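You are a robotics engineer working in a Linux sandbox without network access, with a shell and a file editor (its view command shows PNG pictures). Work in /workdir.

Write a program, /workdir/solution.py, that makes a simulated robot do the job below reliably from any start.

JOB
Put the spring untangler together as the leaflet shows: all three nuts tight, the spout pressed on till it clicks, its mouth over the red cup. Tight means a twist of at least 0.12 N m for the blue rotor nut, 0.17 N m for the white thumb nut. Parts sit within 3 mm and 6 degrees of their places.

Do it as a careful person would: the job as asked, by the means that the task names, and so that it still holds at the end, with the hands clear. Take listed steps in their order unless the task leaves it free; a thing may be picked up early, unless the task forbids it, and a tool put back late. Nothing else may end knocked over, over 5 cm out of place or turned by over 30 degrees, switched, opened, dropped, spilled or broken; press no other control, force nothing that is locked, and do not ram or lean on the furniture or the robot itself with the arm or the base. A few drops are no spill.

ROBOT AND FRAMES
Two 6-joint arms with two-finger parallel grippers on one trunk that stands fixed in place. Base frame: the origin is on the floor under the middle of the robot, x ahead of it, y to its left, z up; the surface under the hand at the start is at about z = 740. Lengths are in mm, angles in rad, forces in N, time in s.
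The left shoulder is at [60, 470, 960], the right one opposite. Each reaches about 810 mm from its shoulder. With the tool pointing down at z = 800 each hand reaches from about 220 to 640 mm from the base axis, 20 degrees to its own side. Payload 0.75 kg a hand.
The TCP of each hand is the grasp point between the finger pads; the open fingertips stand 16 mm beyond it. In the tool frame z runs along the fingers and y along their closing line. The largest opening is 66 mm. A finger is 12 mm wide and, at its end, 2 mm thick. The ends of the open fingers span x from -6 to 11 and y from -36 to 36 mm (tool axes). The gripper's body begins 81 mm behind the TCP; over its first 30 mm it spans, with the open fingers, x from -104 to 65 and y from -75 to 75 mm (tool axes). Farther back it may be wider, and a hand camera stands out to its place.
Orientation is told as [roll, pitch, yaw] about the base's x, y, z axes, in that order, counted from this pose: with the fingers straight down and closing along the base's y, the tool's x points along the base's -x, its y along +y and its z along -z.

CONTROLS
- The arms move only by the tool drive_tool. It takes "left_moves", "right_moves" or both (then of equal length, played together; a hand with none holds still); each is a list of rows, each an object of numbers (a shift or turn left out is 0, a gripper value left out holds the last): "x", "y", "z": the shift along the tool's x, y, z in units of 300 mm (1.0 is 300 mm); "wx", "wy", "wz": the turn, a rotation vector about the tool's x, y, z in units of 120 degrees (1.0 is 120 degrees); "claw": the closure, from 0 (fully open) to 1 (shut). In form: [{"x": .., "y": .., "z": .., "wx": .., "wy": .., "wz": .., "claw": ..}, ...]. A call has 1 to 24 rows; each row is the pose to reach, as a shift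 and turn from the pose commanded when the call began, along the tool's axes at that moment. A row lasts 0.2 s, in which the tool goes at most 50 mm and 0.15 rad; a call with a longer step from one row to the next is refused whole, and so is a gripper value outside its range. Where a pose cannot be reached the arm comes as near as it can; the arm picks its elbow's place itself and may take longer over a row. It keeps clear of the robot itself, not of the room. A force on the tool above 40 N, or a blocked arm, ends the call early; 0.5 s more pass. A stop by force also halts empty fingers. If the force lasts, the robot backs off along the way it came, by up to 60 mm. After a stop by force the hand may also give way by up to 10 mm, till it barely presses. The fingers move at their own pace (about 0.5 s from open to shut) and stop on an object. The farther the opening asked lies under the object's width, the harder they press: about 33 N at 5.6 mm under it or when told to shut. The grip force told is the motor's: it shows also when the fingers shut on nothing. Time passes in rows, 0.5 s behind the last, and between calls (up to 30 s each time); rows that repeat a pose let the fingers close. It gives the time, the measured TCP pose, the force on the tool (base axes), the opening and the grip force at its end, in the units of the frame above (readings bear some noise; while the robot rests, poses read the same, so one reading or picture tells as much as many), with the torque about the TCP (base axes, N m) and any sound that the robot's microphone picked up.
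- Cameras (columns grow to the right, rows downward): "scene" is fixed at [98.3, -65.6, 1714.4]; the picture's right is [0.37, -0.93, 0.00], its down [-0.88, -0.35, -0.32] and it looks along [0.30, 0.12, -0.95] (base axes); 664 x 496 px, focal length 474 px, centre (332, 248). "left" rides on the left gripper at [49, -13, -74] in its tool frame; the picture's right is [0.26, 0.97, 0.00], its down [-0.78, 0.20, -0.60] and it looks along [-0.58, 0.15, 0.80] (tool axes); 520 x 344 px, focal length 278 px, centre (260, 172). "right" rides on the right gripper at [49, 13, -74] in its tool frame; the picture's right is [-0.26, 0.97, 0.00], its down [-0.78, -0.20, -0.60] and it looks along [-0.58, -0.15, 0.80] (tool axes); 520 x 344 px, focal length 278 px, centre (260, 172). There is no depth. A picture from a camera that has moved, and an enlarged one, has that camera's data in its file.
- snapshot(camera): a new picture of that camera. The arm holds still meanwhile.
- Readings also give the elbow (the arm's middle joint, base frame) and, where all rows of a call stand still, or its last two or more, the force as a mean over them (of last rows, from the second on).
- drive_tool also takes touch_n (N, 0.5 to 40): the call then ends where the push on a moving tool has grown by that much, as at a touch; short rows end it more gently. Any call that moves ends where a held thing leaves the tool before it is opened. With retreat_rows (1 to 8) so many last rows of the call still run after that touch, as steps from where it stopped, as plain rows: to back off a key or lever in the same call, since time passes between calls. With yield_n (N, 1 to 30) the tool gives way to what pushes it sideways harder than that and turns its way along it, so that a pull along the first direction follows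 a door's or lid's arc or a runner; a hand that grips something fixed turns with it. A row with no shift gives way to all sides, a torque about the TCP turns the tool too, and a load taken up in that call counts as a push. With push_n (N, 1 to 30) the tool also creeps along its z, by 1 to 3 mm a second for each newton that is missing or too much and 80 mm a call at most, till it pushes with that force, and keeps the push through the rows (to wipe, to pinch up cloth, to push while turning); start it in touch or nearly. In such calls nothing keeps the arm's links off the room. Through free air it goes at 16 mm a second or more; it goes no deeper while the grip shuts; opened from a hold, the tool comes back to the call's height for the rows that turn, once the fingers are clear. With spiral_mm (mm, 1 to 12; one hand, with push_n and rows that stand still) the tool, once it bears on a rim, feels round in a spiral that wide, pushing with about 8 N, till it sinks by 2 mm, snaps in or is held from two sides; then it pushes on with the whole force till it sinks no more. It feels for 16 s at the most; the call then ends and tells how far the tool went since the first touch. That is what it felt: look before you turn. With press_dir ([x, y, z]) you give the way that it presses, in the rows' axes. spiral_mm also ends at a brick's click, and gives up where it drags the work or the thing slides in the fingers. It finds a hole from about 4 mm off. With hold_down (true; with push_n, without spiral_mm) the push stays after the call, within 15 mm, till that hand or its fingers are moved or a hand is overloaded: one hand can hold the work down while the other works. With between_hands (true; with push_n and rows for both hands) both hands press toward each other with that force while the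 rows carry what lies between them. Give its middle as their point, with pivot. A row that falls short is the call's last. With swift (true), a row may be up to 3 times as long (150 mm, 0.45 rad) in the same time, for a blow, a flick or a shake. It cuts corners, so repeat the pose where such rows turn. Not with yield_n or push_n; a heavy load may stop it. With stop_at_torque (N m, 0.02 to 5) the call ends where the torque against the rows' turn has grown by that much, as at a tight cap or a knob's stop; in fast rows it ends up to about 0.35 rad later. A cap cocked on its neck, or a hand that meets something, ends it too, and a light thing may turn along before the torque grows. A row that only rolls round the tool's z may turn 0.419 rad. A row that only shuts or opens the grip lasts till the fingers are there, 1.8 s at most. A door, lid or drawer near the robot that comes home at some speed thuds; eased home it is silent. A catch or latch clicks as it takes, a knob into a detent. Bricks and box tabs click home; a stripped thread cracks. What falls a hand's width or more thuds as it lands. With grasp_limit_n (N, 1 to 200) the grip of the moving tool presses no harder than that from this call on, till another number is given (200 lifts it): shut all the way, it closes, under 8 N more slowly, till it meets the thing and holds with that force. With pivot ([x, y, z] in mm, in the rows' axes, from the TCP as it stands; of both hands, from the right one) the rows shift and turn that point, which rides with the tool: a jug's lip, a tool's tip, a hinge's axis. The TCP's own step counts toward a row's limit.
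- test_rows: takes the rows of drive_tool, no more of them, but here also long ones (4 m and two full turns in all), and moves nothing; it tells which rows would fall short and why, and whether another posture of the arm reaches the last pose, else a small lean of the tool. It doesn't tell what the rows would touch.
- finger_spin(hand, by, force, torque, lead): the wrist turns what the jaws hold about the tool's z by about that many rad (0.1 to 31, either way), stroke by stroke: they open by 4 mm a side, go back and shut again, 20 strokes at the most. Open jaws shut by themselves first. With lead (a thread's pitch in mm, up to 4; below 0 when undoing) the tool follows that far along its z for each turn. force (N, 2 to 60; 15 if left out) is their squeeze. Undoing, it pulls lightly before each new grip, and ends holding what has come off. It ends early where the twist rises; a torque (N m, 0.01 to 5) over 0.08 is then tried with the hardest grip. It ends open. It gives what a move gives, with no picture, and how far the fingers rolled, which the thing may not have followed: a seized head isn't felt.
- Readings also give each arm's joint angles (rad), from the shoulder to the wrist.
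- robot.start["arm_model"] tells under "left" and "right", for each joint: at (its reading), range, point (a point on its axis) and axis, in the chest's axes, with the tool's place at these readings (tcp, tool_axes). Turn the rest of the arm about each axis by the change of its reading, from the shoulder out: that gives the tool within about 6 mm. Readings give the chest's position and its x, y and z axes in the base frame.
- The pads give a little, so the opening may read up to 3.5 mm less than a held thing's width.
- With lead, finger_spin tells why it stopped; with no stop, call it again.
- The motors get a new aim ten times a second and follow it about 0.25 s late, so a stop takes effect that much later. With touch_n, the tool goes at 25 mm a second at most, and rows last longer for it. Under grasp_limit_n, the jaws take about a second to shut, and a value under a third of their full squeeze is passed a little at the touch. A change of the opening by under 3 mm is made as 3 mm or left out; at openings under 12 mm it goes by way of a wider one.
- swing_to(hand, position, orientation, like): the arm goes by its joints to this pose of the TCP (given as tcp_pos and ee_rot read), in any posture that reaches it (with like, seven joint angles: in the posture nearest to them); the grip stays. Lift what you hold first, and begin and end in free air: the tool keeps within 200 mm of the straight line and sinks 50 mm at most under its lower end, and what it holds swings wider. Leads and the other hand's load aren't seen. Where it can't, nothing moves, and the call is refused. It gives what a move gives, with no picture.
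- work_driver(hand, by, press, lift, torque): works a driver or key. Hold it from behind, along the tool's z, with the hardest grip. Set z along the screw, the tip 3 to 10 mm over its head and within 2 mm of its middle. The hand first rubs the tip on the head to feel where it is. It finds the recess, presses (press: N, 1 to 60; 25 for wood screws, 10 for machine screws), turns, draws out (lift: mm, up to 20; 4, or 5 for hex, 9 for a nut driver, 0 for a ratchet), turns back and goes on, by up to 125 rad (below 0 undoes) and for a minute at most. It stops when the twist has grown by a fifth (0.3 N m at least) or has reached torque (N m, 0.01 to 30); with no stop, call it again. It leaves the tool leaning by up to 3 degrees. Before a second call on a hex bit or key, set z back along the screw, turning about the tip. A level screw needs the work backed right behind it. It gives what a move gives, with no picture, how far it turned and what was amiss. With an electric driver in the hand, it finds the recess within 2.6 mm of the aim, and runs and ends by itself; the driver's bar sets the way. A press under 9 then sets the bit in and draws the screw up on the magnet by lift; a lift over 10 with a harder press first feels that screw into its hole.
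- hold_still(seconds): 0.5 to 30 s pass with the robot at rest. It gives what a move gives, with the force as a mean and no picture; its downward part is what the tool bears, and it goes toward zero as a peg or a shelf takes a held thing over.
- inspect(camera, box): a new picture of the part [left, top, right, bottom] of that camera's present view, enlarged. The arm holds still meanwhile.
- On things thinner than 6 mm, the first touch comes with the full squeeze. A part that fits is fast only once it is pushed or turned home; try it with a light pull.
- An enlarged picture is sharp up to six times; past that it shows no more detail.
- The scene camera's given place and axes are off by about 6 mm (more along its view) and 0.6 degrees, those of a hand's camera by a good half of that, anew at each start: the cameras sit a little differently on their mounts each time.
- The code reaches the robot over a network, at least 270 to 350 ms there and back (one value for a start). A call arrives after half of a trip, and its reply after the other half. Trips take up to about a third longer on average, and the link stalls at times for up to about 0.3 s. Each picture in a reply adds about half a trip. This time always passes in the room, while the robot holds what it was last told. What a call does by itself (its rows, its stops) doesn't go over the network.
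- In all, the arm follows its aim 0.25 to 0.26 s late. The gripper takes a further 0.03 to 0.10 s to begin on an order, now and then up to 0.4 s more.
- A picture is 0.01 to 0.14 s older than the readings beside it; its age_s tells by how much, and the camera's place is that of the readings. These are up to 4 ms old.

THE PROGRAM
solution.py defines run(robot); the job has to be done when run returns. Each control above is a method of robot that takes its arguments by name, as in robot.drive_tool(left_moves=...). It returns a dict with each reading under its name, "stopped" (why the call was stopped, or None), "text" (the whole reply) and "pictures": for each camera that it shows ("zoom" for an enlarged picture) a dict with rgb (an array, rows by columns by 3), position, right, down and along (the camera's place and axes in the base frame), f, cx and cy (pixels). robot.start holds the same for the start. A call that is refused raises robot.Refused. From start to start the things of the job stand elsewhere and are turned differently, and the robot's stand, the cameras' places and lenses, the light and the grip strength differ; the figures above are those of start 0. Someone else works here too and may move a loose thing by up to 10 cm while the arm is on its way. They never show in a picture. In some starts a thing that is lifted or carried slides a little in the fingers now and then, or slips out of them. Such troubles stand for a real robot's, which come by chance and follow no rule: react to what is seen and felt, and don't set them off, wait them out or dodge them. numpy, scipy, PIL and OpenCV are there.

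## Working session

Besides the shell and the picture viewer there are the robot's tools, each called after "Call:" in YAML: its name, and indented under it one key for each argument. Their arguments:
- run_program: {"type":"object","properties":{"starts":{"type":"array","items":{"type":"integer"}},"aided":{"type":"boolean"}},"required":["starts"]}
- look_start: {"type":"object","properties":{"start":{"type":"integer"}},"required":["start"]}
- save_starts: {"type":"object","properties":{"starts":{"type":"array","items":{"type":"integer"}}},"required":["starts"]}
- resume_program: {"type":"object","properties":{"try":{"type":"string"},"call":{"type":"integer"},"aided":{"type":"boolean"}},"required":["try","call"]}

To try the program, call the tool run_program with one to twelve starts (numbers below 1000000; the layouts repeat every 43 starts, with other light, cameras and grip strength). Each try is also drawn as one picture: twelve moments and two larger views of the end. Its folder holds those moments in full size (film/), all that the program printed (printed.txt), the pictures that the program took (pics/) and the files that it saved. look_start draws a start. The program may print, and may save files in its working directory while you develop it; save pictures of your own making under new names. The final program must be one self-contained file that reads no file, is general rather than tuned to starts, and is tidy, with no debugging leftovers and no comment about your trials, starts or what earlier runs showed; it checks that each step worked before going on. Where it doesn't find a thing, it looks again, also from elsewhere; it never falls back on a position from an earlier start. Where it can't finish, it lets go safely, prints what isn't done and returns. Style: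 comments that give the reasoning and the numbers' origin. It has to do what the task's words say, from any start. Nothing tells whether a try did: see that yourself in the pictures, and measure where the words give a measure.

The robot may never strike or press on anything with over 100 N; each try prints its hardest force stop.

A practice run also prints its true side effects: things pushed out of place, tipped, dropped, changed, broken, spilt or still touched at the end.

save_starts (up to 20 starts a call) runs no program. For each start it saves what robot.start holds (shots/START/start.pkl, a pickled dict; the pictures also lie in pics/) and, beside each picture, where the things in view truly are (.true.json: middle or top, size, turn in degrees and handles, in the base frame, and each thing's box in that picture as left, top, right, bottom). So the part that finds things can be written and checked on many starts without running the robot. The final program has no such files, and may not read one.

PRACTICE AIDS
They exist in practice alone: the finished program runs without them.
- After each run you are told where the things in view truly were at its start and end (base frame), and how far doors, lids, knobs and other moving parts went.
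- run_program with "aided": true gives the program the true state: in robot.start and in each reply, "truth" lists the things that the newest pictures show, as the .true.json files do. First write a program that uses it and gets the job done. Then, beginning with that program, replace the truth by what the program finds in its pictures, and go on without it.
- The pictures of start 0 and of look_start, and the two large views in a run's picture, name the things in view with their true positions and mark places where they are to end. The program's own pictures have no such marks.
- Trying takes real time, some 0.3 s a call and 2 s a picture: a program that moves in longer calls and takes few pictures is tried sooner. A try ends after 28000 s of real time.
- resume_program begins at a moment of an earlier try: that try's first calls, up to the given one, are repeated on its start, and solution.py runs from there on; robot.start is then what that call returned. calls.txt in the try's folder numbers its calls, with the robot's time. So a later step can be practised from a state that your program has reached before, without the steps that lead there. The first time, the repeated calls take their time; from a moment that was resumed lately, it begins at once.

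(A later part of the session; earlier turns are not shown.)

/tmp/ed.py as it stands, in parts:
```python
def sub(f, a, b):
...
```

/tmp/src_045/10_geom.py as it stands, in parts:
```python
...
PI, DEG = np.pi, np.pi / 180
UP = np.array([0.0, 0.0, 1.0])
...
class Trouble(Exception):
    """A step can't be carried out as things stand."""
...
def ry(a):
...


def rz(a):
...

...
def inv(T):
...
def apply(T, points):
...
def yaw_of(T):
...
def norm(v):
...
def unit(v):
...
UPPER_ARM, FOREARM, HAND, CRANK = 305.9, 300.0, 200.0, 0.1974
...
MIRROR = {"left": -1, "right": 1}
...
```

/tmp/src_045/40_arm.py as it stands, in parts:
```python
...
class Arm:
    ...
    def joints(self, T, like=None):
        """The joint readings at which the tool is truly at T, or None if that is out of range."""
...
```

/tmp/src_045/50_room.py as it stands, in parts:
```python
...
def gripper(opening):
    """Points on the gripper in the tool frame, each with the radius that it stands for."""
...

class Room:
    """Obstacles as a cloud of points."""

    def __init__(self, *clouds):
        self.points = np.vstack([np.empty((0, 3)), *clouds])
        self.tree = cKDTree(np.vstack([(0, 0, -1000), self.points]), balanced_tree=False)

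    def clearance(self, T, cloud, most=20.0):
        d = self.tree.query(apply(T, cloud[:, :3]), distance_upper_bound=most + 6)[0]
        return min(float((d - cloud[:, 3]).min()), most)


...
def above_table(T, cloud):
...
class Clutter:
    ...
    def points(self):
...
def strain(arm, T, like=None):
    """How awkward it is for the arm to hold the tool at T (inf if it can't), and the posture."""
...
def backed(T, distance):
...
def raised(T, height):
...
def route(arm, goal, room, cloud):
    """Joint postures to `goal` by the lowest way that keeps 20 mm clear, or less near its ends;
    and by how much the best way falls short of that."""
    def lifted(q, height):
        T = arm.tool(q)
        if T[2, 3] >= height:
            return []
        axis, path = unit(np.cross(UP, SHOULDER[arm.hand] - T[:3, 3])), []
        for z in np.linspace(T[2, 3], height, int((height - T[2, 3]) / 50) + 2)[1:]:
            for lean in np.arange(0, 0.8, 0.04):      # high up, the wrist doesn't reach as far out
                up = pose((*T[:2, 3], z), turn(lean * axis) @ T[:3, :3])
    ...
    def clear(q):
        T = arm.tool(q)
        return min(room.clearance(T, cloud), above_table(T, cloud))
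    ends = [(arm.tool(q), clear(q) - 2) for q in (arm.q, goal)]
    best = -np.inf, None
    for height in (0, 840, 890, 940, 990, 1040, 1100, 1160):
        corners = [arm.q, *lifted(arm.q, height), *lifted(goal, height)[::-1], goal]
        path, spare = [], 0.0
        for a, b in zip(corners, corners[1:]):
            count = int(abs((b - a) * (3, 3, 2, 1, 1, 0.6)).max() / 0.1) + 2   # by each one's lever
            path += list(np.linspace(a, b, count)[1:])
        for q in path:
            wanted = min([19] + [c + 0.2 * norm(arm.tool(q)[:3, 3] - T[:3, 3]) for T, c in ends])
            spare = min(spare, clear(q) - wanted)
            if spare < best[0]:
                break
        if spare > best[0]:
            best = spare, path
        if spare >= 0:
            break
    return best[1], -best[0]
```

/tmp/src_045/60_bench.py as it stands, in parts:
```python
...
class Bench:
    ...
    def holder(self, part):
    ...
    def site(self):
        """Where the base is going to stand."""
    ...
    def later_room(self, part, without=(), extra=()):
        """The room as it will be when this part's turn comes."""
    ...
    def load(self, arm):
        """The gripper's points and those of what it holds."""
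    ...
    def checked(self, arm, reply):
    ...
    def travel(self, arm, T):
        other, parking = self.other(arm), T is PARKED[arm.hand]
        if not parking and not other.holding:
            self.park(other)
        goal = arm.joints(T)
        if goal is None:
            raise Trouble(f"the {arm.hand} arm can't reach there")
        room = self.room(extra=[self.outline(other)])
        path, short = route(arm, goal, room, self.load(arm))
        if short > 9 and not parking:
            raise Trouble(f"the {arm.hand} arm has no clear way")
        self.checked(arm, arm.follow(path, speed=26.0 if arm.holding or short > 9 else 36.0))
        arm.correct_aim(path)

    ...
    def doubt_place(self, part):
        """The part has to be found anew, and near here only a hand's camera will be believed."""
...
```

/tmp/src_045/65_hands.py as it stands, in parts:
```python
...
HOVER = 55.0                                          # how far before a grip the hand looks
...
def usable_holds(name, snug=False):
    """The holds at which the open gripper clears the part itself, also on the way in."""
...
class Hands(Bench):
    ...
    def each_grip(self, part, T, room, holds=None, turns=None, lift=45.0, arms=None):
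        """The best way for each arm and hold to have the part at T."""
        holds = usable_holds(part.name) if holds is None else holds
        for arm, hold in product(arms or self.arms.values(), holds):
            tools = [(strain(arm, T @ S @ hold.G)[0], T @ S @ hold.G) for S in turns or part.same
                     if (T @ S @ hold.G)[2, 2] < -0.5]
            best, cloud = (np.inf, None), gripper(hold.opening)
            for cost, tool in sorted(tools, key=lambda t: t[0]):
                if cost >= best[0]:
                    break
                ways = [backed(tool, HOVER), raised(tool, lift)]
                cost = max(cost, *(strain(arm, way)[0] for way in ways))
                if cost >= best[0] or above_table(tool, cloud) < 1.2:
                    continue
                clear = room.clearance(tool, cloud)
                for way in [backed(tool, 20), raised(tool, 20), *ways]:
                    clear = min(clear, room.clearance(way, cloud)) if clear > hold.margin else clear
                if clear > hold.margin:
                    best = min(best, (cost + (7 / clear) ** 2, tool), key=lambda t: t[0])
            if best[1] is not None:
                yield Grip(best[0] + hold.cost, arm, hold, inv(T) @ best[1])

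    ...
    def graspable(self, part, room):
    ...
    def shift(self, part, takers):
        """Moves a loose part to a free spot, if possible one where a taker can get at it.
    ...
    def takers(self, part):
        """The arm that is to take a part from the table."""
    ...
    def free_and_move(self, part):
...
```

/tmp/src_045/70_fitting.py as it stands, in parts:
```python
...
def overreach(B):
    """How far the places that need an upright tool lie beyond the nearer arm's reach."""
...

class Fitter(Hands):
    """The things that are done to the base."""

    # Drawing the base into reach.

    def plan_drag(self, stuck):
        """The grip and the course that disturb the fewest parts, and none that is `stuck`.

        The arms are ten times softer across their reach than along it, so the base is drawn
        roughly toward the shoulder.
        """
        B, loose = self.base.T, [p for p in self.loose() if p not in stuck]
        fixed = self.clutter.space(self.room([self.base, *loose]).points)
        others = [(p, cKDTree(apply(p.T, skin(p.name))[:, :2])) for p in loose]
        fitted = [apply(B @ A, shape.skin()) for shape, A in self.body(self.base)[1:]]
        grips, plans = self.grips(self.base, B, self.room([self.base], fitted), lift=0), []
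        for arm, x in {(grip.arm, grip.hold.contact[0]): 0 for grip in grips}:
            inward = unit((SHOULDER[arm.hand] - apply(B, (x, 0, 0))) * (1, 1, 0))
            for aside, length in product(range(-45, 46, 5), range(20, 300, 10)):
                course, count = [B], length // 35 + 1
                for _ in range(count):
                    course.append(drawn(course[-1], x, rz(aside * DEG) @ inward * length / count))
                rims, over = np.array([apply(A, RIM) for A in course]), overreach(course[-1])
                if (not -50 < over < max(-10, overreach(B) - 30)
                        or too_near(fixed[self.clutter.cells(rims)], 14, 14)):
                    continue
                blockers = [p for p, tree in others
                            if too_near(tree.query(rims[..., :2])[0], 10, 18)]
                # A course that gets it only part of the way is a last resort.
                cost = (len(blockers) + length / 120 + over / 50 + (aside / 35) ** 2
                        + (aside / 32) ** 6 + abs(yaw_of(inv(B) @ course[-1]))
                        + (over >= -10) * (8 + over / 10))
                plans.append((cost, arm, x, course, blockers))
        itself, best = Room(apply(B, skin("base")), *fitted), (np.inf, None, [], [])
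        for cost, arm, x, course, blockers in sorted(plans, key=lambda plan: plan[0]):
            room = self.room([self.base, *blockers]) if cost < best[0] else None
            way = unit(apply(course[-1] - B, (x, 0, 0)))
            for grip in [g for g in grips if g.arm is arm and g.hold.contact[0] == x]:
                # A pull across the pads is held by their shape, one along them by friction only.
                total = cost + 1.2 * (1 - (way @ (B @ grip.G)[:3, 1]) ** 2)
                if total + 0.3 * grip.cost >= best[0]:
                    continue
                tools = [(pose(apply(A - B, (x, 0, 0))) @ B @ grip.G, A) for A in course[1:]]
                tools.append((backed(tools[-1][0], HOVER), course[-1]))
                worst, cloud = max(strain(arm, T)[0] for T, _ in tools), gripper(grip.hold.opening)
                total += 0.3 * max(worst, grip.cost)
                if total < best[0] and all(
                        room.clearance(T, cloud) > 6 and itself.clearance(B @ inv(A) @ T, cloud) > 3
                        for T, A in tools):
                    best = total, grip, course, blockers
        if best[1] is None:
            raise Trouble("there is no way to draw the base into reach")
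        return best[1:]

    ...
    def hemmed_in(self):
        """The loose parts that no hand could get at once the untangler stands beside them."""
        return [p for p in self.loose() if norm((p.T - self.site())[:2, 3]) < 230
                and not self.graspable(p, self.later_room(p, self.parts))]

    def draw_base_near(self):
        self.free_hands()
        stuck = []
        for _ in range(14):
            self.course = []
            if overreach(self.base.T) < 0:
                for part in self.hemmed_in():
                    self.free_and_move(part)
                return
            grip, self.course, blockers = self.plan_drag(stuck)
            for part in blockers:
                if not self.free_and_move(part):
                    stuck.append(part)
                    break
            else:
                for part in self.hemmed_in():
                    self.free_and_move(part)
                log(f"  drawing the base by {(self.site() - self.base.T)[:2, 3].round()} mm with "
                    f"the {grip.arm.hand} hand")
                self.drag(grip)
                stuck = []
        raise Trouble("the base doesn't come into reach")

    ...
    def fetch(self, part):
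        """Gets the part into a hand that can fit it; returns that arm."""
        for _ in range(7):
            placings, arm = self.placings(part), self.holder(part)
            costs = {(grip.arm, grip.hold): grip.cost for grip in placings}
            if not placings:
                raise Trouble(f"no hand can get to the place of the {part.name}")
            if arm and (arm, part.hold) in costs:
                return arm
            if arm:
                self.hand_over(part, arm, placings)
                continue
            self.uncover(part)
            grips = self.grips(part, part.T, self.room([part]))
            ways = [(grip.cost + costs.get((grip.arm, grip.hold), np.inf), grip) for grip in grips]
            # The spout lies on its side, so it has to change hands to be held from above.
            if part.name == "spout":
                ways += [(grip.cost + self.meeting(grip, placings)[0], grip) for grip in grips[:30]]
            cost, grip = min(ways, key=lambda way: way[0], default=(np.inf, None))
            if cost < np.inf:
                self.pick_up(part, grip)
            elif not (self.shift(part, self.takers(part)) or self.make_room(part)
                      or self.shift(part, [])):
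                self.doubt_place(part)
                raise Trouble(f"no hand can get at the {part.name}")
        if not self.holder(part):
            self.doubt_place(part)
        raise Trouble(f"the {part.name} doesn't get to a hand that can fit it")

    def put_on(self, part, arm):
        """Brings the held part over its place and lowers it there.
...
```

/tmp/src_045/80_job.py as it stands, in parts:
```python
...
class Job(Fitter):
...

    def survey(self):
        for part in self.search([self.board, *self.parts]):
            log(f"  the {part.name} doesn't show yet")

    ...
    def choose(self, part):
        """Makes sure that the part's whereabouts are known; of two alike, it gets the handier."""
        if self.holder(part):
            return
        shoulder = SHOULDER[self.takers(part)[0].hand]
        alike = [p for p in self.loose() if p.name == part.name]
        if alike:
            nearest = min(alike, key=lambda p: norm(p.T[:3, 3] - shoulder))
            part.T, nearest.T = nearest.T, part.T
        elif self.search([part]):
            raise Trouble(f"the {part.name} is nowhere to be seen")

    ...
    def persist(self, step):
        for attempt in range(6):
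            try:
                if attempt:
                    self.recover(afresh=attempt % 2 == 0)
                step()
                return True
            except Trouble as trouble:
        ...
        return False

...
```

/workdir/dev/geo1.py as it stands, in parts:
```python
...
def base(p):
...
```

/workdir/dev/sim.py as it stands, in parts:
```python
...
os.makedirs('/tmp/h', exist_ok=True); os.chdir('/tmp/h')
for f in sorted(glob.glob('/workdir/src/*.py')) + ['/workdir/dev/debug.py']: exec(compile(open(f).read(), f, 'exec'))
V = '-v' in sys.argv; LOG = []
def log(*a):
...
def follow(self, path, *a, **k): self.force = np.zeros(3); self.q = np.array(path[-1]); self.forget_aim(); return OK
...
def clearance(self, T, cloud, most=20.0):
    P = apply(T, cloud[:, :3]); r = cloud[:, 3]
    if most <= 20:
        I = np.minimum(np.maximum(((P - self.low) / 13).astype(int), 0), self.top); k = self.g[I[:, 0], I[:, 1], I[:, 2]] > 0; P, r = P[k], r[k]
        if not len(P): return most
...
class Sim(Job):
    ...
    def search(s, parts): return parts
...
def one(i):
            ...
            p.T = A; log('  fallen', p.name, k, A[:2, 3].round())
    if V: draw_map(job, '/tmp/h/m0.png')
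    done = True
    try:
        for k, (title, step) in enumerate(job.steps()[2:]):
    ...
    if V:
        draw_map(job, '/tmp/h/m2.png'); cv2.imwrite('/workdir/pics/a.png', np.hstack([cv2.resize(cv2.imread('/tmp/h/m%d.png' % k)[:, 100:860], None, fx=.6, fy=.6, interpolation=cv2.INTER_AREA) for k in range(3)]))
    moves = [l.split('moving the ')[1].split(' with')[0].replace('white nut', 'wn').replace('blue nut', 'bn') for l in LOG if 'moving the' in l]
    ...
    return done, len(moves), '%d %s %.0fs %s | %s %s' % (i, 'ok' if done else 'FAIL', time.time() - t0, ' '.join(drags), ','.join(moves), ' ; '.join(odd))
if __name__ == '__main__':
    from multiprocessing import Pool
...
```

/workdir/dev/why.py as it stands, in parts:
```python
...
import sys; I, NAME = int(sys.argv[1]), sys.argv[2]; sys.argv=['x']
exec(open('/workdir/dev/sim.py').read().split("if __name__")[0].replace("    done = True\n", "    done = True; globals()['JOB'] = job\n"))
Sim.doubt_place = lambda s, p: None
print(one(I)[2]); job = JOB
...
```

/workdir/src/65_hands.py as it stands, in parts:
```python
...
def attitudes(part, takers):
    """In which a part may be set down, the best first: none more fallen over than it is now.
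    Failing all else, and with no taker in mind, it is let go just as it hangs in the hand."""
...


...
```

View /workdir/pics/a.png

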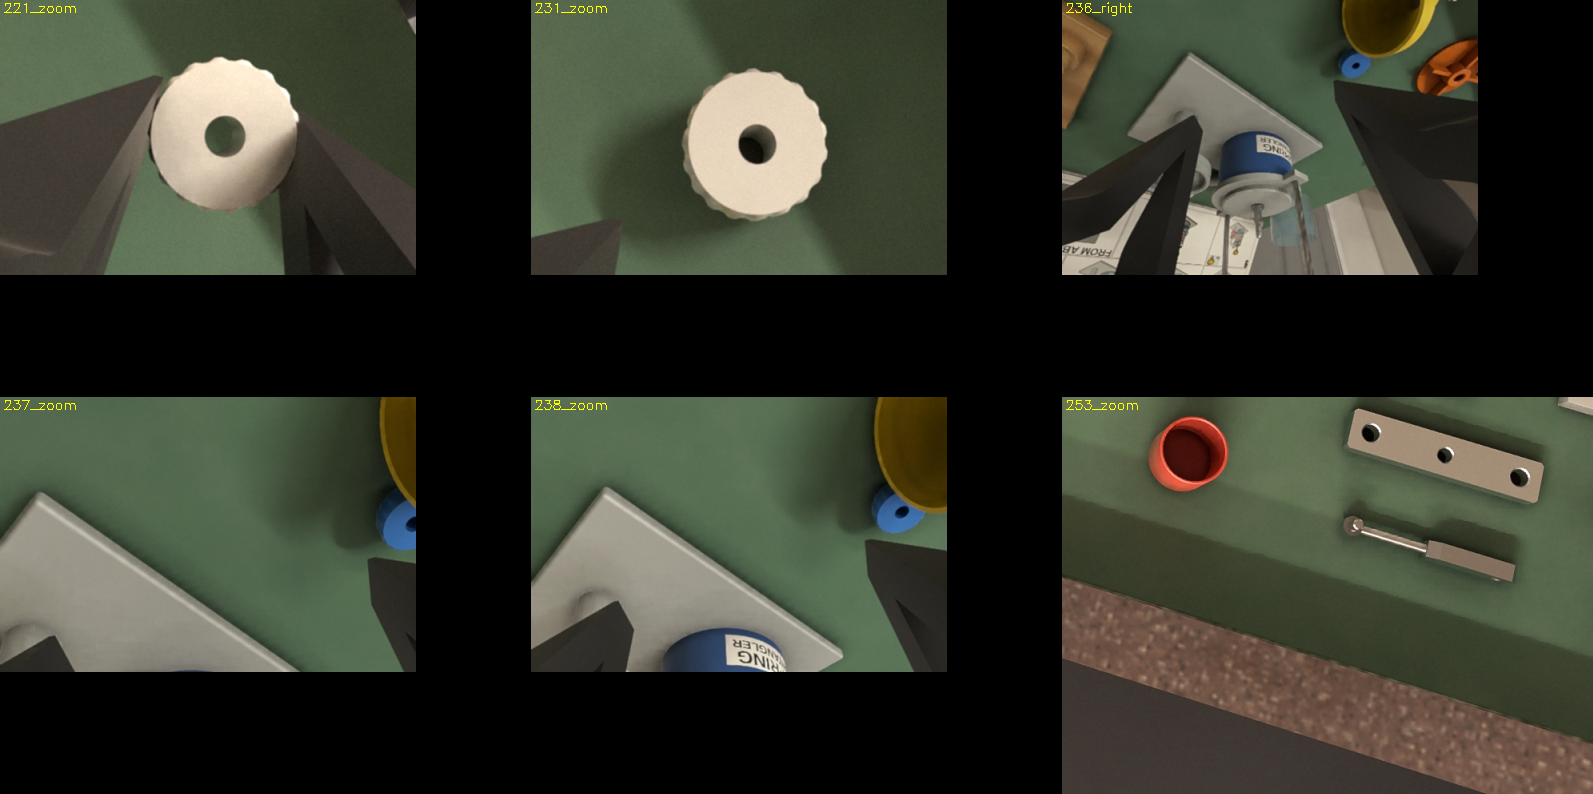

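```bash
cd /workdir && ls runs/045_start34/film; python3 - <<'E'
import json,glob
fs=sorted(glob.glob('/workdir/runs/045_start34/pics/*.json'),key=lambda f:int(f.split('/')[-1].split('_')[0]))
out=[]
for f in fs:
    n=int(f.split('/')[-1].split('_')[0])
    if 265<n<520:
        d=json.load(open(f)); p=d.get('position') or d.get('pos')
        out.append('%s %s'%(f.split('/')[-1][:-5],[round(x) for x in p]))
print('; '.join(out))
E
```

```text
00_0s.png
01_45s.png
02_104s.png
03_161s.png
04_261s.png
05_403s.png
06_617s.png
07_766s.png
08_943s.png
09_1162s.png
10_1441s.png
11_1728s.png
266_zoom [162, -5, 1723]; 267_zoom [162, -5, 1723]; 268_zoom [162, -5, 1723]; 273_left [498, 180, 927]; 274_zoom [498, 180, 926]; 275_zoom [498, 180, 926]; 278_left [496, 161, 901]; 283_left [473, 177, 883]; 284_left [473, 177, 883]; 285_left [472, 177, 883]; 287_left [454, 193, 883]; 288_left [454, 193, 883]; 290_left [431, 212, 883]; 291_left [431, 213, 883]; 298_zoom [472, 170, 1067]; 299_zoom [472, 170, 1067]; 303_left [314, 150, 890]; 304_zoom [314, 150, 890]; 307_zoom [315, 150, 857]; 315_zoom [314, 153, 874]; 319_zoom [451, 104, 967]; 320_zoom [451, 104, 966]; 322_zoom [450, 103, 955]; 323_left [450, 103, 954]; 339_zoom [451, 103, 919]; 345_left [449, 105, 965]; 346_zoom [450, 105, 965]; 352_left [394, 84, 886]; 353_zoom [394, 84, 886]; 357_zoom [395, 83, 856]; 381_zoom [393, 84, 868]; 383_zoom [465, 173, 960]; 384_zoom [465, 173, 959]; 386_zoom [462, 172, 946]; 387_left [462, 172, 946]; 398_zoom [465, 172, 934]; 404_zoom [465, 173, 980]; 405_zoom [465, 173, 980]; 409_zoom [412, 84, 984]; 410_zoom [412, 84, 984]; 411_zoom [412, 85, 984]; 419_left [421, 80, 941]; 461_left [421, 80, 940]; 514_zoom [390, 111, 980]; 515_zoom [391, 111, 980]; 519_left [508, 286, 924]
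```

View /workdir/runs/045_start34/film.png

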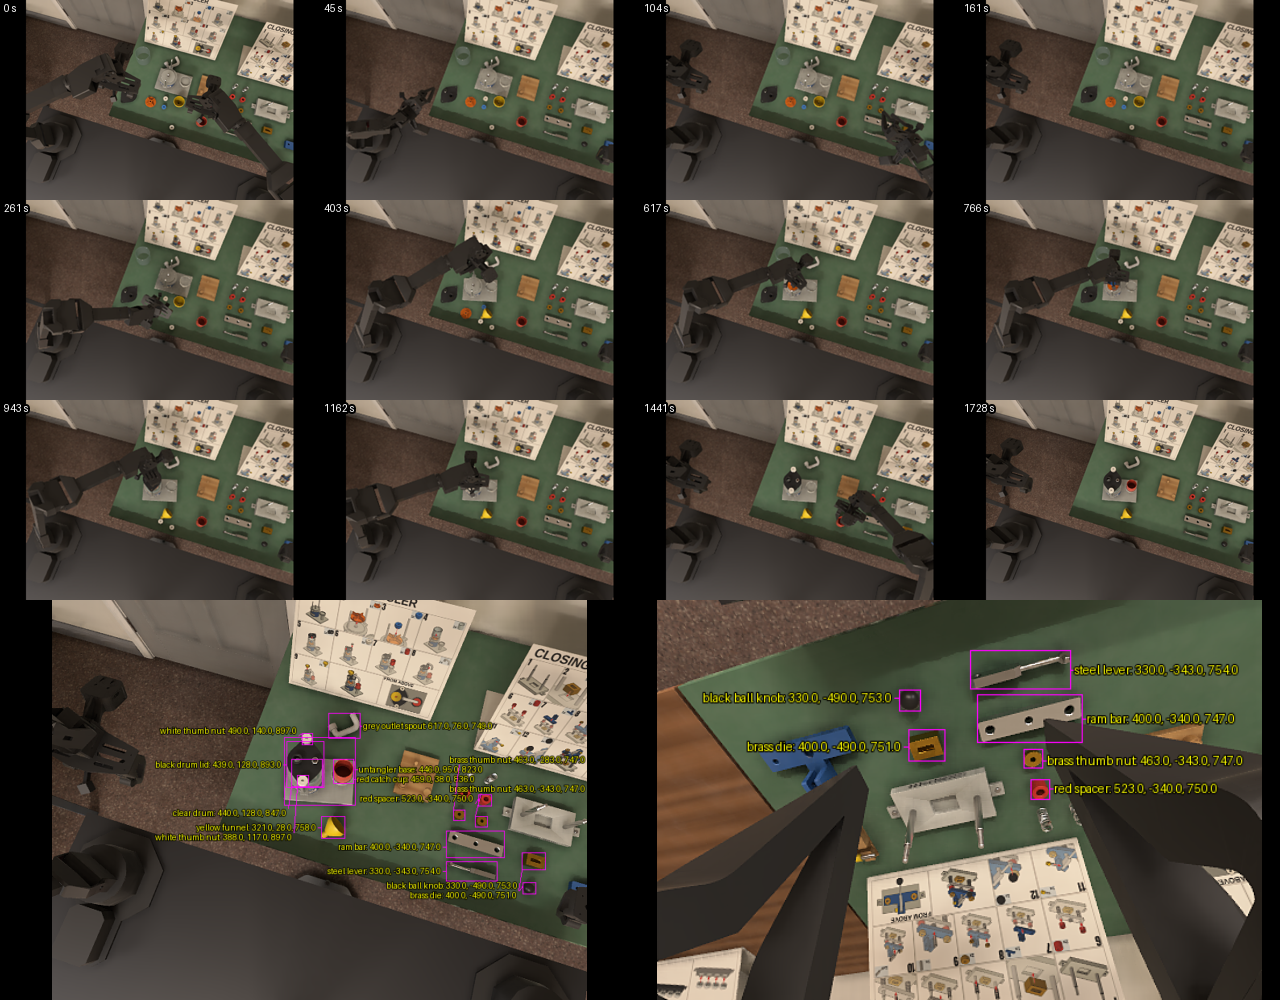

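```bash
cd /workdir && python3 dev/sh.py 045_start34 5 0.45 'pics/24[0-8]_zoom.png' 'pics/251_zoom.png' 'pics/25[4-8]_zoom.png'
```

```text
15 (669, 1495, 3)
```

View /workdir/pics/a.png

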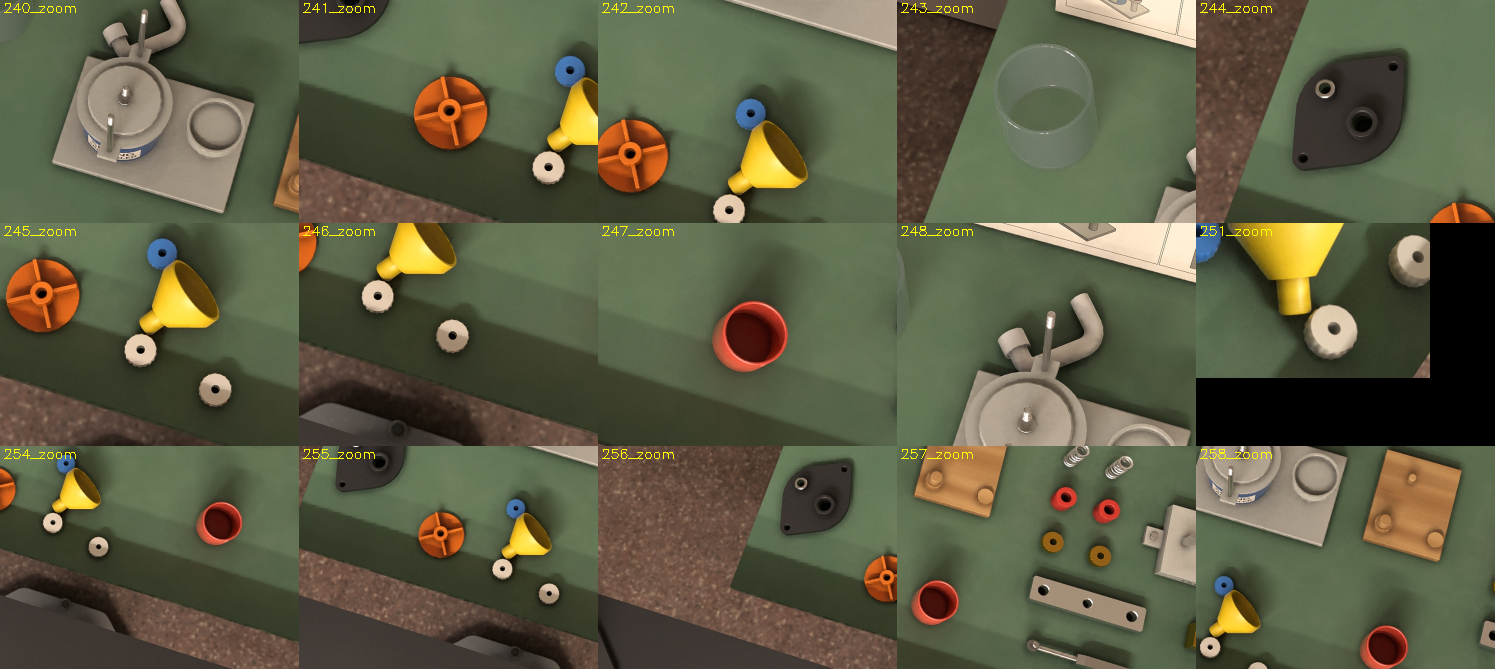

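```bash
cd /workdir && python3 dev/sh.py 045_start34 3 0.8 'pics/175_left.png' 'pics/199_zoom.png' 'pics/204_left.png' 'pics/205_zoom.png' 'pics/216_zoom.png' 'film/04_261s.png'; python3 - <<'E'
import json
for n in ('175_left','199_zoom','204_left','205_zoom','209_zoom','216_zoom','221_zoom','231_zoom','236_right'):
    d=json.load(open('/workdir/runs/045_start34/pics/%s.json'%n)); print(n,[round(x) for x in d['position']],[round(x,2) for x in d['along']])
E
```

```text
6 (640, 1536, 3)
175_left [370, 150, 887] [-0.25, -0.57, -0.78]
199_zoom [276, 142, 887] [0.42, -0.43, -0.8]
204_left [378, 74, 892] [-0.15, -0.15, -0.98]
205_zoom [378, 74, 892] [-0.15, -0.15, -0.98]
209_zoom [396, 70, 863] [-0.15, -0.16, -0.98]
216_zoom [408, 67, 884] [-0.14, -0.17, -0.97]
221_zoom [311, 31, 878] [-0.08, 0.14, -0.99]
231_zoom [327, 44, 893] [-0.04, 0.19, -0.98]
236_right [346, -73, 907] [0.54, 0.58, -0.61]
```

View /workdir/pics/a.png

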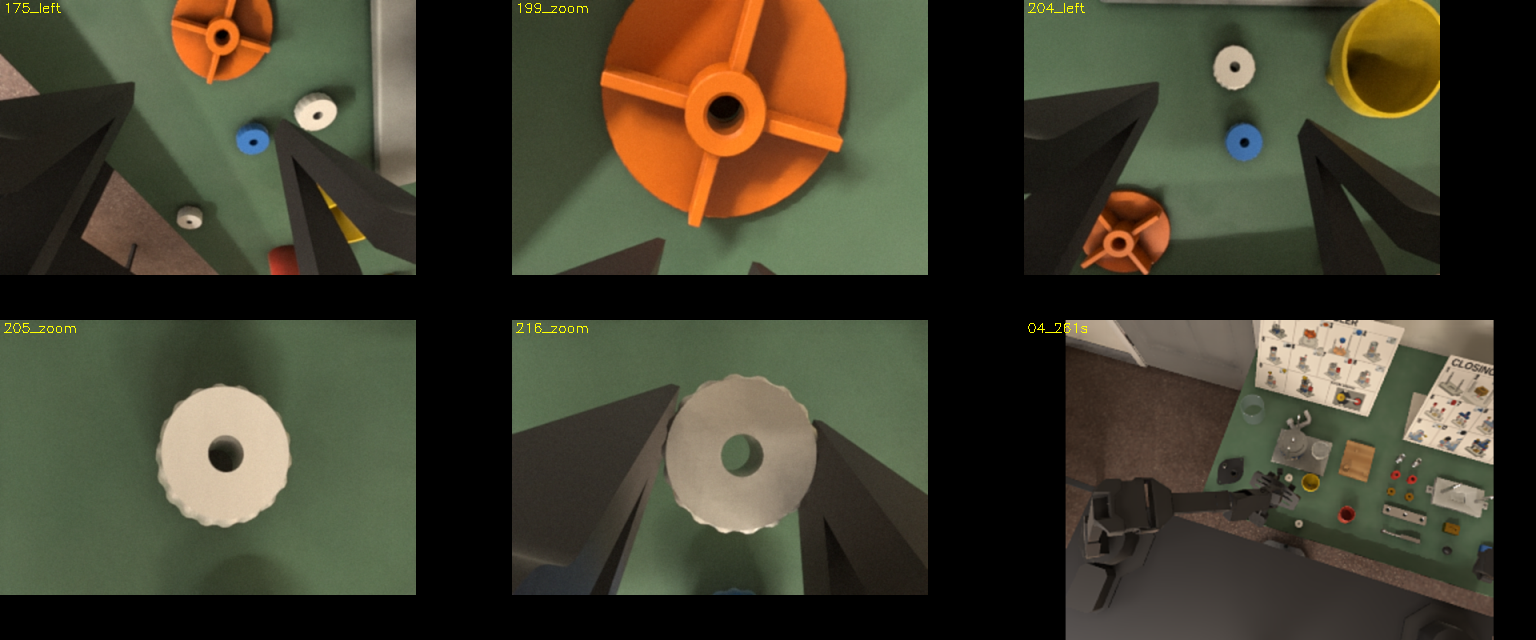

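```bash
cd /workdir && cat dev/ed.py && cp -r src /tmp/src_before_wall && cat > /tmp/e1.py <<'E'
import sys; sys.path.insert(0, '/workdir/dev')
from ed import *
f = 'src/50_room.py'
sub(f, '''class Room:
    """Obstacles as a cloud of points."""
''', '''def forearm(hand, q):
    """The same for the forearm, which is up to 70 mm thick. At a long reach it lies low."""
    axis = rz(-MIRROR[hand] * q[5]) @ ry(-q[4]) @ UP
    return np.c_[-HAND * UP - np.outer(np.linspace(0, FOREARM, 21), axis), np.full(21, 35.0)]


class Room:
    """Obstacles as a cloud of points."""
''')
sub(f, '''        d = self.tree.query(apply(T, cloud[:, :3]), distance_upper_bound=most + 6)[0]
''', '''        d = self.tree.query(apply(T, cloud[:, :3]), distance_upper_bound=most + cloud[:, 3].max())[0]
''')
sub(f, '''        return min(room.clearance(T, cloud), above_table(T, cloud))
''', '''        return min(room.clearance(T, cloud), room.clearance(T, forearm(arm.hand, q)),
                   above_table(T, cloud))
''')
f = 'src/65_hands.py'
sub(f, '''            tools = [(strain(arm, T @ S @ hold.G)[0], T @ S @ hold.G) for S in turns or part.same
''', '''            tools = [(*strain(arm, T @ S @ hold.G), T @ S @ hold.G) for S in turns or part.same
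''')
sub(f, '''            for cost, tool in sorted(tools, key=lambda t: t[0]):
''', '''            for cost, q, tool in sorted(tools, key=lambda t: t[0]):
''')
sub(f, '''                clear = room.clearance(tool, cloud)
''', '''                clear = min(room.clearance(tool, cloud), room.clearance(tool, forearm(arm.hand, q)))
''')
f = 'src/70_fitting.py'
sub(f, '''class Fitter(Hands):
''', '''def bars(room, T, grip):
    """Whether something is within 10 mm of the room that an arm needs to take a part lying at T."""
    return ...


class Fitter(Hands):
''') if False else None
sub(f, '''    def plan_drag(self, stuck):
        """The grip and the course that disturb the fewest parts, and none that is `stuck`.

        The arms are ten times softer across their reach than along it, so the base is drawn
        roughly toward the shoulder.
        """
        B, loose = self.base.T, [p for p in self.loose() if p not in stuck]
''', '''    def walled_in(self):
        """The loose parts that only the base keeps the hands from. With each come the ways to
        take it that would be open otherwise, as lists of (tool's pose, points) that need room."""
        there, gone = self.room(self.loose()), self.room([self.base, *self.loose()])
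        walled = {}
        for part in self.loose():
            holds = usable_holds(part.name) + usable_holds(part.name, snug=True)
            if any(self.each_grip(part, part.T, there, holds)):
                continue
            grips = [g for S in part.same for g in self.each_grip(part, part.T, gone, holds, [S])]
            for grip in sorted(grips, key=lambda grip: grip.cost)[:30]:
                tool, cloud = part.T @ grip.G, gripper(grip.hold.opening)
                walled.setdefault(part, []).append(
                    [(tool, forearm(grip.arm.hand, grip.arm.joints(tool))),
                     *((T, cloud) for T in (tool, backed(tool, HOVER), raised(tool, 45)))])
        return walled

    def plan_drag(self, stuck):
        """The grip and the course that bring the base into reach and off the parts that it walls
        in. They disturb the fewest parts, and none that is `stuck`. No grip if none would help.

        The arms are ten times softer across their reach than along it, so the base is drawn
        roughly toward the shoulder.
        """
        B, loose = self.base.T, [p for p in self.loose() if p not in stuck]
        walled, near = self.walled_in().values(), overreach(B) < 0
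        if near and not walled:
            return None, [], []
''')
sub(f, '''                if (not -50 < over < max(-10, overreach(B) - 30)
''', '''                if (not (-150 if walled else -50) < over < max(-10, overreach(B) - 30)
''')
sub(f, '''                cost = (len(blockers) + length / 120 + over / 50 + (aside / 35) ** 2
''', '''                cost = (len(blockers) + length / 120 + max(over / 50, -1) + (aside / 35) ** 2
''')
sub(f, '''            room = self.room([self.base, *blockers]) if cost < best[0] else None
            way = unit(apply(course[-1] - B, (x, 0, 0)))
''', '''            if cost >= best[0]:
                break
            # The base ends up to 10 mm from where it is meant to.
            left = sum(not any(all(itself.clearance(B @ inv(course[-1]) @ T, cloud) > 12
                                   for T, cloud in way) for way in ways) for ways in walled)
            cost += 6 * left
            if cost >= best[0] or near and left == len(walled):
                continue
            room, way = self.room([self.base, *blockers]), unit(apply(course[-1] - B, (x, 0, 0)))
''')
sub(f, '''        if best[1] is None:
            raise Trouble("there is no way to draw the base into reach")
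''', '''        if best[1] is None and not near:
            raise Trouble("there is no way to draw the base into reach")
''')
sub(f, '''        return [p for p in self.loose() if norm((p.T - self.site())[:2, 3]) < 230
                and not self.graspable(p, self.later_room(p, self.parts))]
''', '''        return [p for p in self.loose() if not self.graspable(p, self.later_room(p, self.parts))]
''')
sub(f, '''            self.course = []
            if overreach(self.base.T) < 0:
                for part in self.hemmed_in():
                    self.free_and_move(part)
                return
            grip, self.course, blockers = self.plan_drag(stuck)
            for part in blockers:
                if not self.free_and_move(part):
                    stuck.append(part)
                    break
            else:
                for part in self.hemmed_in():
                    self.free_and_move(part)
                log(''', '''            grip, self.course, blockers = self.plan_drag(stuck)
            for part in blockers:
                if not self.free_and_move(part):
                    stuck.append(part)
                    break
            else:
                for part in self.hemmed_in():
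                    self.free_and_move(part)
                if grip is None:
                    return
                log(''')
sub(f, '''                      or self.shift(part, [])):
                self.doubt_place(part)
                raise Trouble(f"no hand can get at the {part.name}")
''', '''                      or self.shift(part, [])):
                before = self.base.T
                if part in self.walled_in():
                    self.draw_base_near()
                if self.base.T is before:
                    self.doubt_place(part)
                    raise Trouble(f"no hand can get at the {part.name}")
''')
f = 'src/80_job.py'
sub(f, '''    def survey(self):
        for part in self.search([self.board, *self.parts]):
''', '''    def seek(self, parts):
        """Returns the parts that don't show. A nut is small enough to hide under the spout."""
        missing, spout = self.search(parts), self.parts[-2]
        if (any("nut" in part.name for part in missing) and spout in self.loose()
                and spout.came_from is None and self.free_and_move(spout)):
            return self.search(missing)
        return missing

    def survey(self):
        for part in self.seek([p for p in (self.board, *self.parts) if p.T is None
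                               and not self.holder(p)]):
''')
sub(f, '''        elif self.search([part]):
            raise Trouble(f"the {part.name} is nowhere''', '''        elif self.seek([part]):
            raise Trouble(f"the {part.name} is nowhere''')
sub(f, "for attempt in range(6):", "for attempt in range(8):")
sub('dev/sim.py', "    if most <= 20:\n", "    if r[0] > 6: return min(float((self.tree.query(P, distance_upper_bound=most + r[0])[0] - r).min()), most)\n    if most <= 20:\n")
E
python3 /tmp/e1.py && export OMP_NUM_THREADS=1 OPENBLAS_NUM_THREADS=1 && time python3 dev/sim.py 33 34 41 36 37 2>&1 | cut -c1-400
```

```text
def sub(f, a, b):
    s = open('/workdir/src/' + f).read(); assert s.count(a) == 1, (f, a, s.count(a)); open('/workdir/src/' + f, 'w').write(s.replace(a, b))
def between(f, a, b, new):
    s = open('/workdir/src/' + f).read(); assert s.count(a) == 1, (f, a); i = s.index(a); j = s.index(b, i + 1) if b else len(s)
    open('/workdir/src/' + f, 'w').write(s[:i] + new + s[j:])Traceback (most recent call last):
  File "/tmp/e1.py", line 4, in <module>
    sub(f, '''class Room:
    ~~~^^^^^^^^^^^^^^^^^^
        """Obstacles as a cloud of points."""
        ^^^^^^^^^^^^^^^^^^^^^^^^^^^^^^^^^^^^^
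    ...<7 lines>...
        """Obstacles as a cloud of points."""
        ^^^^^^^^^^^^^^^^^^^^^^^^^^^^^^^^^^^^^
    ''')
    ^^^^
  File "/workdir/dev/ed.py", line 2, in sub
    s = open('/workdir/src/' + f).read(); assert s.count(a) == 1, (f, a, s.count(a)); open('/workdir/src/' + f, 'w').write(s.replace(a, b))
        ~~~~^^^^^^^^^^^^^^^^^^^^^
FileNotFoundError: [Errno 2] No such file or directory: '/workdir/src/src/50_room.py'
```

```bash
cd /workdir && sed -i "s#f = 'src/#f = '#; s#sub('dev/sim.py'#sub('../dev/sim.py'#" /tmp/e1.py && python3 /tmp/e1.py && export OMP_NUM_THREADS=1 OPENBLAS_NUM_THREADS=1 && time python3 dev/sim.py 33 34 41 36 37 2>&1 | cut -c1-400
```

```text
33 FAIL 16s [-127   98] left the shaft | rotor,lid,wn,spout TROUBLE the white nut is nowhere to be seen
34 ok 26s [-102   63] left the shaft | rotor,bn,wn,funnel,spout 
41 ok 16s [-54  26] left the shaft | spout,wn 
36 ok 20s [-94  27] left the dish | funnel,spout,bn,wn,wn 
37 ok 22s [-34  58] left the dish | rotor,lid,spout,bn,wn,wn,funnel 
ok 4 of 5 moves 4.6
real	0m55.983s
user	1m39.462s
sys	0m1.420s
```

```bash
cd /workdir && export OMP_NUM_THREADS=1 OPENBLAS_NUM_THREADS=1 && time python3 dev/sim.py 0-31 2>&1 | cut -c1-300
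```

```text
0 ok 17s [-56  42] left the shaft | drum,bn,wn 
1 ok 22s [-105   93] left the shaft | bn,drum,lid,wn,wn 
2 ok 18s [-66  61] left the shaft | lid,wn,spout 
3 ok 20s [-94 130] left the shaft | spout,rotor,lid,bn,wn,wn 
4 ok 20s [-47  77] left the shaft | rotor,spout,bn,wn 
5 ok 17s [-46  65] left the shaft | wn,wn 
6 ok 19s [-156   55] left the dish | rotor,spout,wn,wn 
7 ok 18s [-121  131] left the dish | rotor,lid,cup 
8 ok 19s [-82  57] left the dish | lid,wn,spout,rotor,wn 
9 ok 18s [-78  62] left the shaft | lid,bn,funnel 
10 ok 18s [-106  106] left the shaft | bn,drum,lid,wn,wn 
11 ok 25s [-111  -67] right the shaft | spout,rotor,bn,wn,spout,wn,funnel 
12 ok 18s [-98  76] left the dish | rotor,lid,bn 
13 ok 25s [-161  119] left the shaft | rotor,bn,lid,wn,funnel,wn 
14 ok 20s [-76 141] left the shaft | drum,lid,wn,spout,wn,cup 
15 ok 28s [-76 141] left the shaft | lid,rotor,bn,wn,wn,spout 
16 ok 15s [-137 -115] right the dish | spout,funnel 
17 ok 18s [-82 114] left the dish | rotor,lid,bn 
18 ok 15s [-63  49] left the shaft | drum,wn 
19 ok 21s [-81 114] left the dish | drum,lid,wn,wn,funnel 
20 ok 17s [-54  26] left the shaft | bn,wn,wn,funnel 
21 ok 14s [-39  46] left the shaft | spout,wn 
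22 ok 25s [-131 -100] right the dish | bn,wn,cup,spout,lid,funnel 
23 ok 22s [-99  48] left the shaft | rotor,spout,bn,wn,wn,funnel 
24 ok 30s [-178  -27] right the shaft | rotor,rotor,wn,spout 
25 ok 21s [-127  128] left the shaft | bn,lid,wn,wn,funnel 
26 ok 18s [-108   38] left the dish | rotor,bn,spout 
27 ok 19s [-68 111] left the shaft | lid,wn 
28 ok 19s [-102   41] left the shaft | rotor,bn,wn,wn 
29 ok 29s [-153  -73] right the dish | drum,bn,wn,spout,wn 
30 ok 17s [-68  42] left the shaft | bn,wn,funnel 
31 ok 22s [-117   93] left the shaft | bn,lid,wn,spout,wn 
ok 32 of 32 moves 4.1
real	5m32.504s
user	10m29.524s
sys	0m4.515s
```

```bash
cd /workdir && export OMP_NUM_THREADS=1 OPENBLAS_NUM_THREADS=1 && time python3 dev/sim.py -q 100-131 134 136 137 141 234 241 334 341 434 441 2>&1 | cut -c1-400
```

```text
127 FAIL 14s [-50  98] left the shaft | lid,wn,wn TROUBLE the left arm has no clear way ['put_away', 'set_down', 'set_down']
ok 41 of 42 moves 4.0
real	7m11.483s
user	14m2.381s
sys	0m5.668s
```

```bash
cd /workdir && export OMP_NUM_THREADS=1 OPENBLAS_NUM_THREADS=1 && cat > /tmp/w1.py <<'E'
import sys; I=int(sys.argv[1]); sys.argv=['x','-v']
exec(open('/workdir/dev/sim.py').read().split("if __name__")[0].replace("    done = True\n", "    done = True; globals()['JOB'] = job\n"))
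_route = route
def route(arm, goal, room, cloud):
    path, short = _route(arm, goal, room, cloud)
    if short > 9:
        print('short', short, 'from', arm.tool()[:3,3], arm.tool()[:3,2], 'to', arm.tool(goal)[:3,3], arm.tool(goal)[:3,2])
        for q in [arm.q]+path[::max(1,len(path)//14)]+[goal]:
            T=arm.tool(q); print('  ', T[:3,3].round(), round(room.clearance(T,cloud),1), round(room.clearance(T,forearm(arm.hand,q)),1), round(above_table(T,cloud),1))
        sys.exit()
    return path, short
print(one(I)[2])
E
python3 /tmp/w1.py 127 2>&1 | tail -40
```

```text
draw the base into reach
  moving the lid with the left hand
  moving the white nut with the left hand
  drawing the base by [-50.  98.] mm with the left hand
  by the shaft
put the rotor on
screw the blue nut tight
put the drum on
put the lid on
run the first white nut down
screw the second white nut tight
  moving the white nut with the left hand
short 9.335947016263004 from [568.72  59.35 800.36] [ 0.34 -0.37 -0.87] to [486.61 181.05 790.36] [ 0.35 -0.35 -0.87]
   [569.  59. 800.] 20.0 20.0 39.0
   [569.  59. 817.] 20.0 20.0 55.6
   [569.  59. 875.] 20.0 20.0 113.8
   [569.  59. 933.] 20.0 20.0 172.1
   [570.  58. 970.] 20.0 20.0 208.9
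   [ 569.   59. 1000.] 20.0 20.0 238.8
   [ 569.   59. 1038.] 20.0 20.0 275.8
   [ 569.   59. 1083.] 20.0 20.0 321.4
   [ 562.   74. 1103.] 20.0 20.0 341.1
   [ 550.   98. 1106.] 20.0 20.0 344.2
   [ 534.  122. 1107.] 20.0 20.0 345.2
   [ 516.  147. 1106.] 20.0 20.0 344.0
   [ 494.  173. 1102.] 20.0 20.0 340.4
   [ 487.  181. 1078.] 20.0 20.0 316.6
   [ 487.  181. 1041.] 20.0 20.0 279.6
   [487. 181. 989.] 20.0 20.0 227.9
   [487. 181. 923.] 20.0 20.0 161.7
   [487. 181. 879.] 20.0 20.0 117.5
   [487. 181. 835.] 9.0 20.0 73.2
   [487. 181. 790.] 11.5 20.0 29.0
   [487. 181. 790.] 11.5 20.0 29.0
```

```bash
cd /workdir && cat > /tmp/e2.py <<'E'
import sys; sys.path.insert(0, '/workdir/dev')
from ed import *
f = '50_room.py'
sub(f, '''    and by how much the best way falls short of that."""''', '''    and by how much the best way falls short of that, as a share of what may be risked."""''')
sub(f, '''            spare = min(spare, clear(q) - wanted)
''', '''            # A slow arm keeps within about 5 mm of its way.
            spare = min(spare, (clear(q) - wanted) / max(wanted - 6, 8))
''')
sub(f, '''        d = self.tree.query(apply(T, cloud[:, :3]), distance_upper_bound=most + cloud[:, 3].max())[0]
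        return min(float((d - cloud[:, 3]).min()), most)
''', '''        points, radii = apply(T, cloud[:, :3]), cloud[:, 3]
        d = self.tree.query(points, distance_upper_bound=most + radii.max())[0]
        return min(float((d - radii).min()), most)
''')
f = '60_bench.py'
sub(f, '''        if short > 9 and not parking:
''', '''        if short > 1 and not parking:
''')
sub(f, '''        self.checked(arm, arm.follow(path, speed=26.0 if arm.holding or short > 9 else 36.0))
''', '''        speed = 14.0 if short > 0.7 else 26.0 if arm.holding else 36.0
        self.checked(arm, arm.follow(path, speed))
''')
E
python3 /tmp/e2.py; export OMP_NUM_THREADS=1 OPENBLAS_NUM_THREADS=1; (python3 dev/sim.py -q 127 200-231 300-331 400-431 > /tmp/sim_a.txt 2>&1 &) ; sleep 570; cut -c1-400 /tmp/sim_a.txt
```

```text
301 FAIL 41s [-92 -40] right the shaft | wn,spout,rotor,lid,wn,wn,wn,wn,wn,wn,wn TROUBLE the white nut doesn't get to a hand that can fit it ; TROUBLE the white nut is nowhere to be seen
```

```bash
sleep 480; cut -c1-400 /tmp/sim_a.txt
```

```text
301 FAIL 41s [-92 -40] right the shaft | wn,spout,rotor,lid,wn,wn,wn,wn,wn,wn,wn TROUBLE the white nut doesn't get to a hand that can fit it ; TROUBLE the white nut is nowhere to be seen
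324 FAIL 42s [-77 -64] right the shaft | spout,rotor,rotor,rotor,wn,wn,wn,wn,wn,wn,wn,wn TROUBLE the white nut doesn't get to a hand that can fit it ; TROUBLE the white nut is nowhere to be seen
431 ok 24s [-72 120] left the shaft | lid,spout,bn,wn,wn TROUBLE the right arm can't reach along that line ; home_in out of range
ok 95 of 97 moves 4.2
```

```bash
cd /workdir && export OMP_NUM_THREADS=1 OPENBLAS_NUM_THREADS=1 && cat > /tmp/w2.py <<'E'
import sys; I=int(sys.argv[1]); sys.argv=['x','-v']
exec(open('/workdir/dev/sim.py').read().split("if __name__")[0].replace("    done = True\n", "    done = True; globals()['JOB'] = job\n").replace("'/workdir/pics/a.png'", "'/workdir/pics/a%d.png' % i").replace("/tmp/h/m", "/tmp/h/%d_m" % I))
_sd = Sim.set_down
def sd(s, arm, T):
    p = arm.holding[0]; _sd(s, arm, T); print('    set down', p.name, p.T[:3,3].round(), 'takers', [a.hand for a in s.takers(p)])
Sim.set_down = sd
print(one(I)[2]); print('base', JOB.base.T[:3,3], yaw_of(JOB.base.T)/DEG)
E
python3 /tmp/w2.py 301 > /tmp/o301.txt 2>&1 & python3 /tmp/w2.py 324 > /tmp/o324.txt 2>&1; wait; cut -c1-200 /tmp/o301.txt /tmp/o324.txt; python3 -c "
import cv2,numpy as np
cv2.imwrite('pics/a.png',np.vstack([cv2.imread('pics/a301.png'),cv2.imread('pics/a324.png')]))"
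```

```text
draw the base into reach
  moving the white nut with the right hand
    set down white nut [ 281. -222.  740.] takers ['right']
  moving the spout with the right hand
    set down spout [227.   9. 751.] takers ['left']
  drawing the base by [-92. -40.] mm with the right hand
  by the shaft
put the rotor on
  moving the rotor with the left hand
    set down rotor [339.  80. 740.] takers ['right']
screw the blue nut tight
put the drum on
put the lid on
  moving the lid with the left hand
    set down lid [349.  79. 740.] takers ['right']
run the first white nut down
screw the second white nut tight
  moving the white nut with the left hand
    set down white nut [480. 155. 740.] takers ['right']
  moving the white nut with the left hand
    set down white nut [481. 160. 740.] takers ['right']
  moving the white nut with the left hand
    set down white nut [479. 162. 740.] takers ['right']
  moving the white nut with the left hand
    set down white nut [480. 171. 740.] takers ['right']
  moving the white nut with the left hand
    set down white nut [479. 171. 740.] takers ['right']
  moving the white nut with the left hand
    set down white nut [480. 169. 740.] takers ['right']
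  moving the white nut with the left hand
    set down white nut [481. 170. 740.] takers ['right']
  TROUBLE the white nut doesn't get to a hand that can fit it 
  TROUBLE the white nut is nowhere to be seen 
  TROUBLE the white nut is nowhere to be seen 
301 FAIL 44s [-92 -40] right the shaft | wn,spout,rotor,lid,wn,wn,wn,wn,wn,wn,wn TROUBLE the white nut doesn't get to a hand that can fit it ; TROUBLE the white nut is nowhere to be seen
base [363.58 -68.28 740.  ] 28.827584918804746
draw the base into reach
  moving the spout with the right hand
    set down spout [297.  -0. 751.] takers ['left']
  drawing the base by [-77. -64.] mm with the right hand
  by the shaft
put the rotor on
  moving the rotor with the left hand
    set down rotor [293. 111. 740.] takers ['right']
  moving the rotor with the left hand
    set down rotor [291. 115. 740.] takers ['right']
  moving the rotor with the left hand
    set down rotor [288. 110. 740.] takers ['right']
screw the blue nut tight
put the drum on
put the lid on
run the first white nut down
  moving the white nut with the right hand
    set down white nut [ 511. -267.  740.] takers ['right']
screw the second white nut tight
  moving the white nut with the left hand
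    set down white nut [481. 159. 740.] takers ['right']
  moving the white nut with the left hand
    set down white nut [479. 162. 740.] takers ['right']
  moving the white nut with the left hand
    set down white nut [482. 162. 740.] takers ['right']
  moving the white nut with the left hand
    set down white nut [481. 163. 740.] takers ['right']
  moving the white nut with the left hand
    set down white nut [478. 161. 740.] takers ['right']
  moving the white nut with the left hand
    set down white nut [481. 155. 740.] takers ['right']
  moving the white nut with the left hand
    set down white nut [481. 158. 740.] takers ['right']
  TROUBLE the white nut doesn't get to a hand that can fit it 
  TROUBLE the white nut is nowhere to be seen 
  TROUBLE the white nut is nowhere to be seen 
324 FAIL 48s [-77 -64] right the shaft | spout,rotor,rotor,rotor,wn,wn,wn,wn,wn,wn,wn,wn TROUBLE the white nut doesn't get to a hand that can fit it ; TROUBLE the white nut is nowhere to be seen
base [376.09 -74.46 740.  ] 23.814586271696044
```

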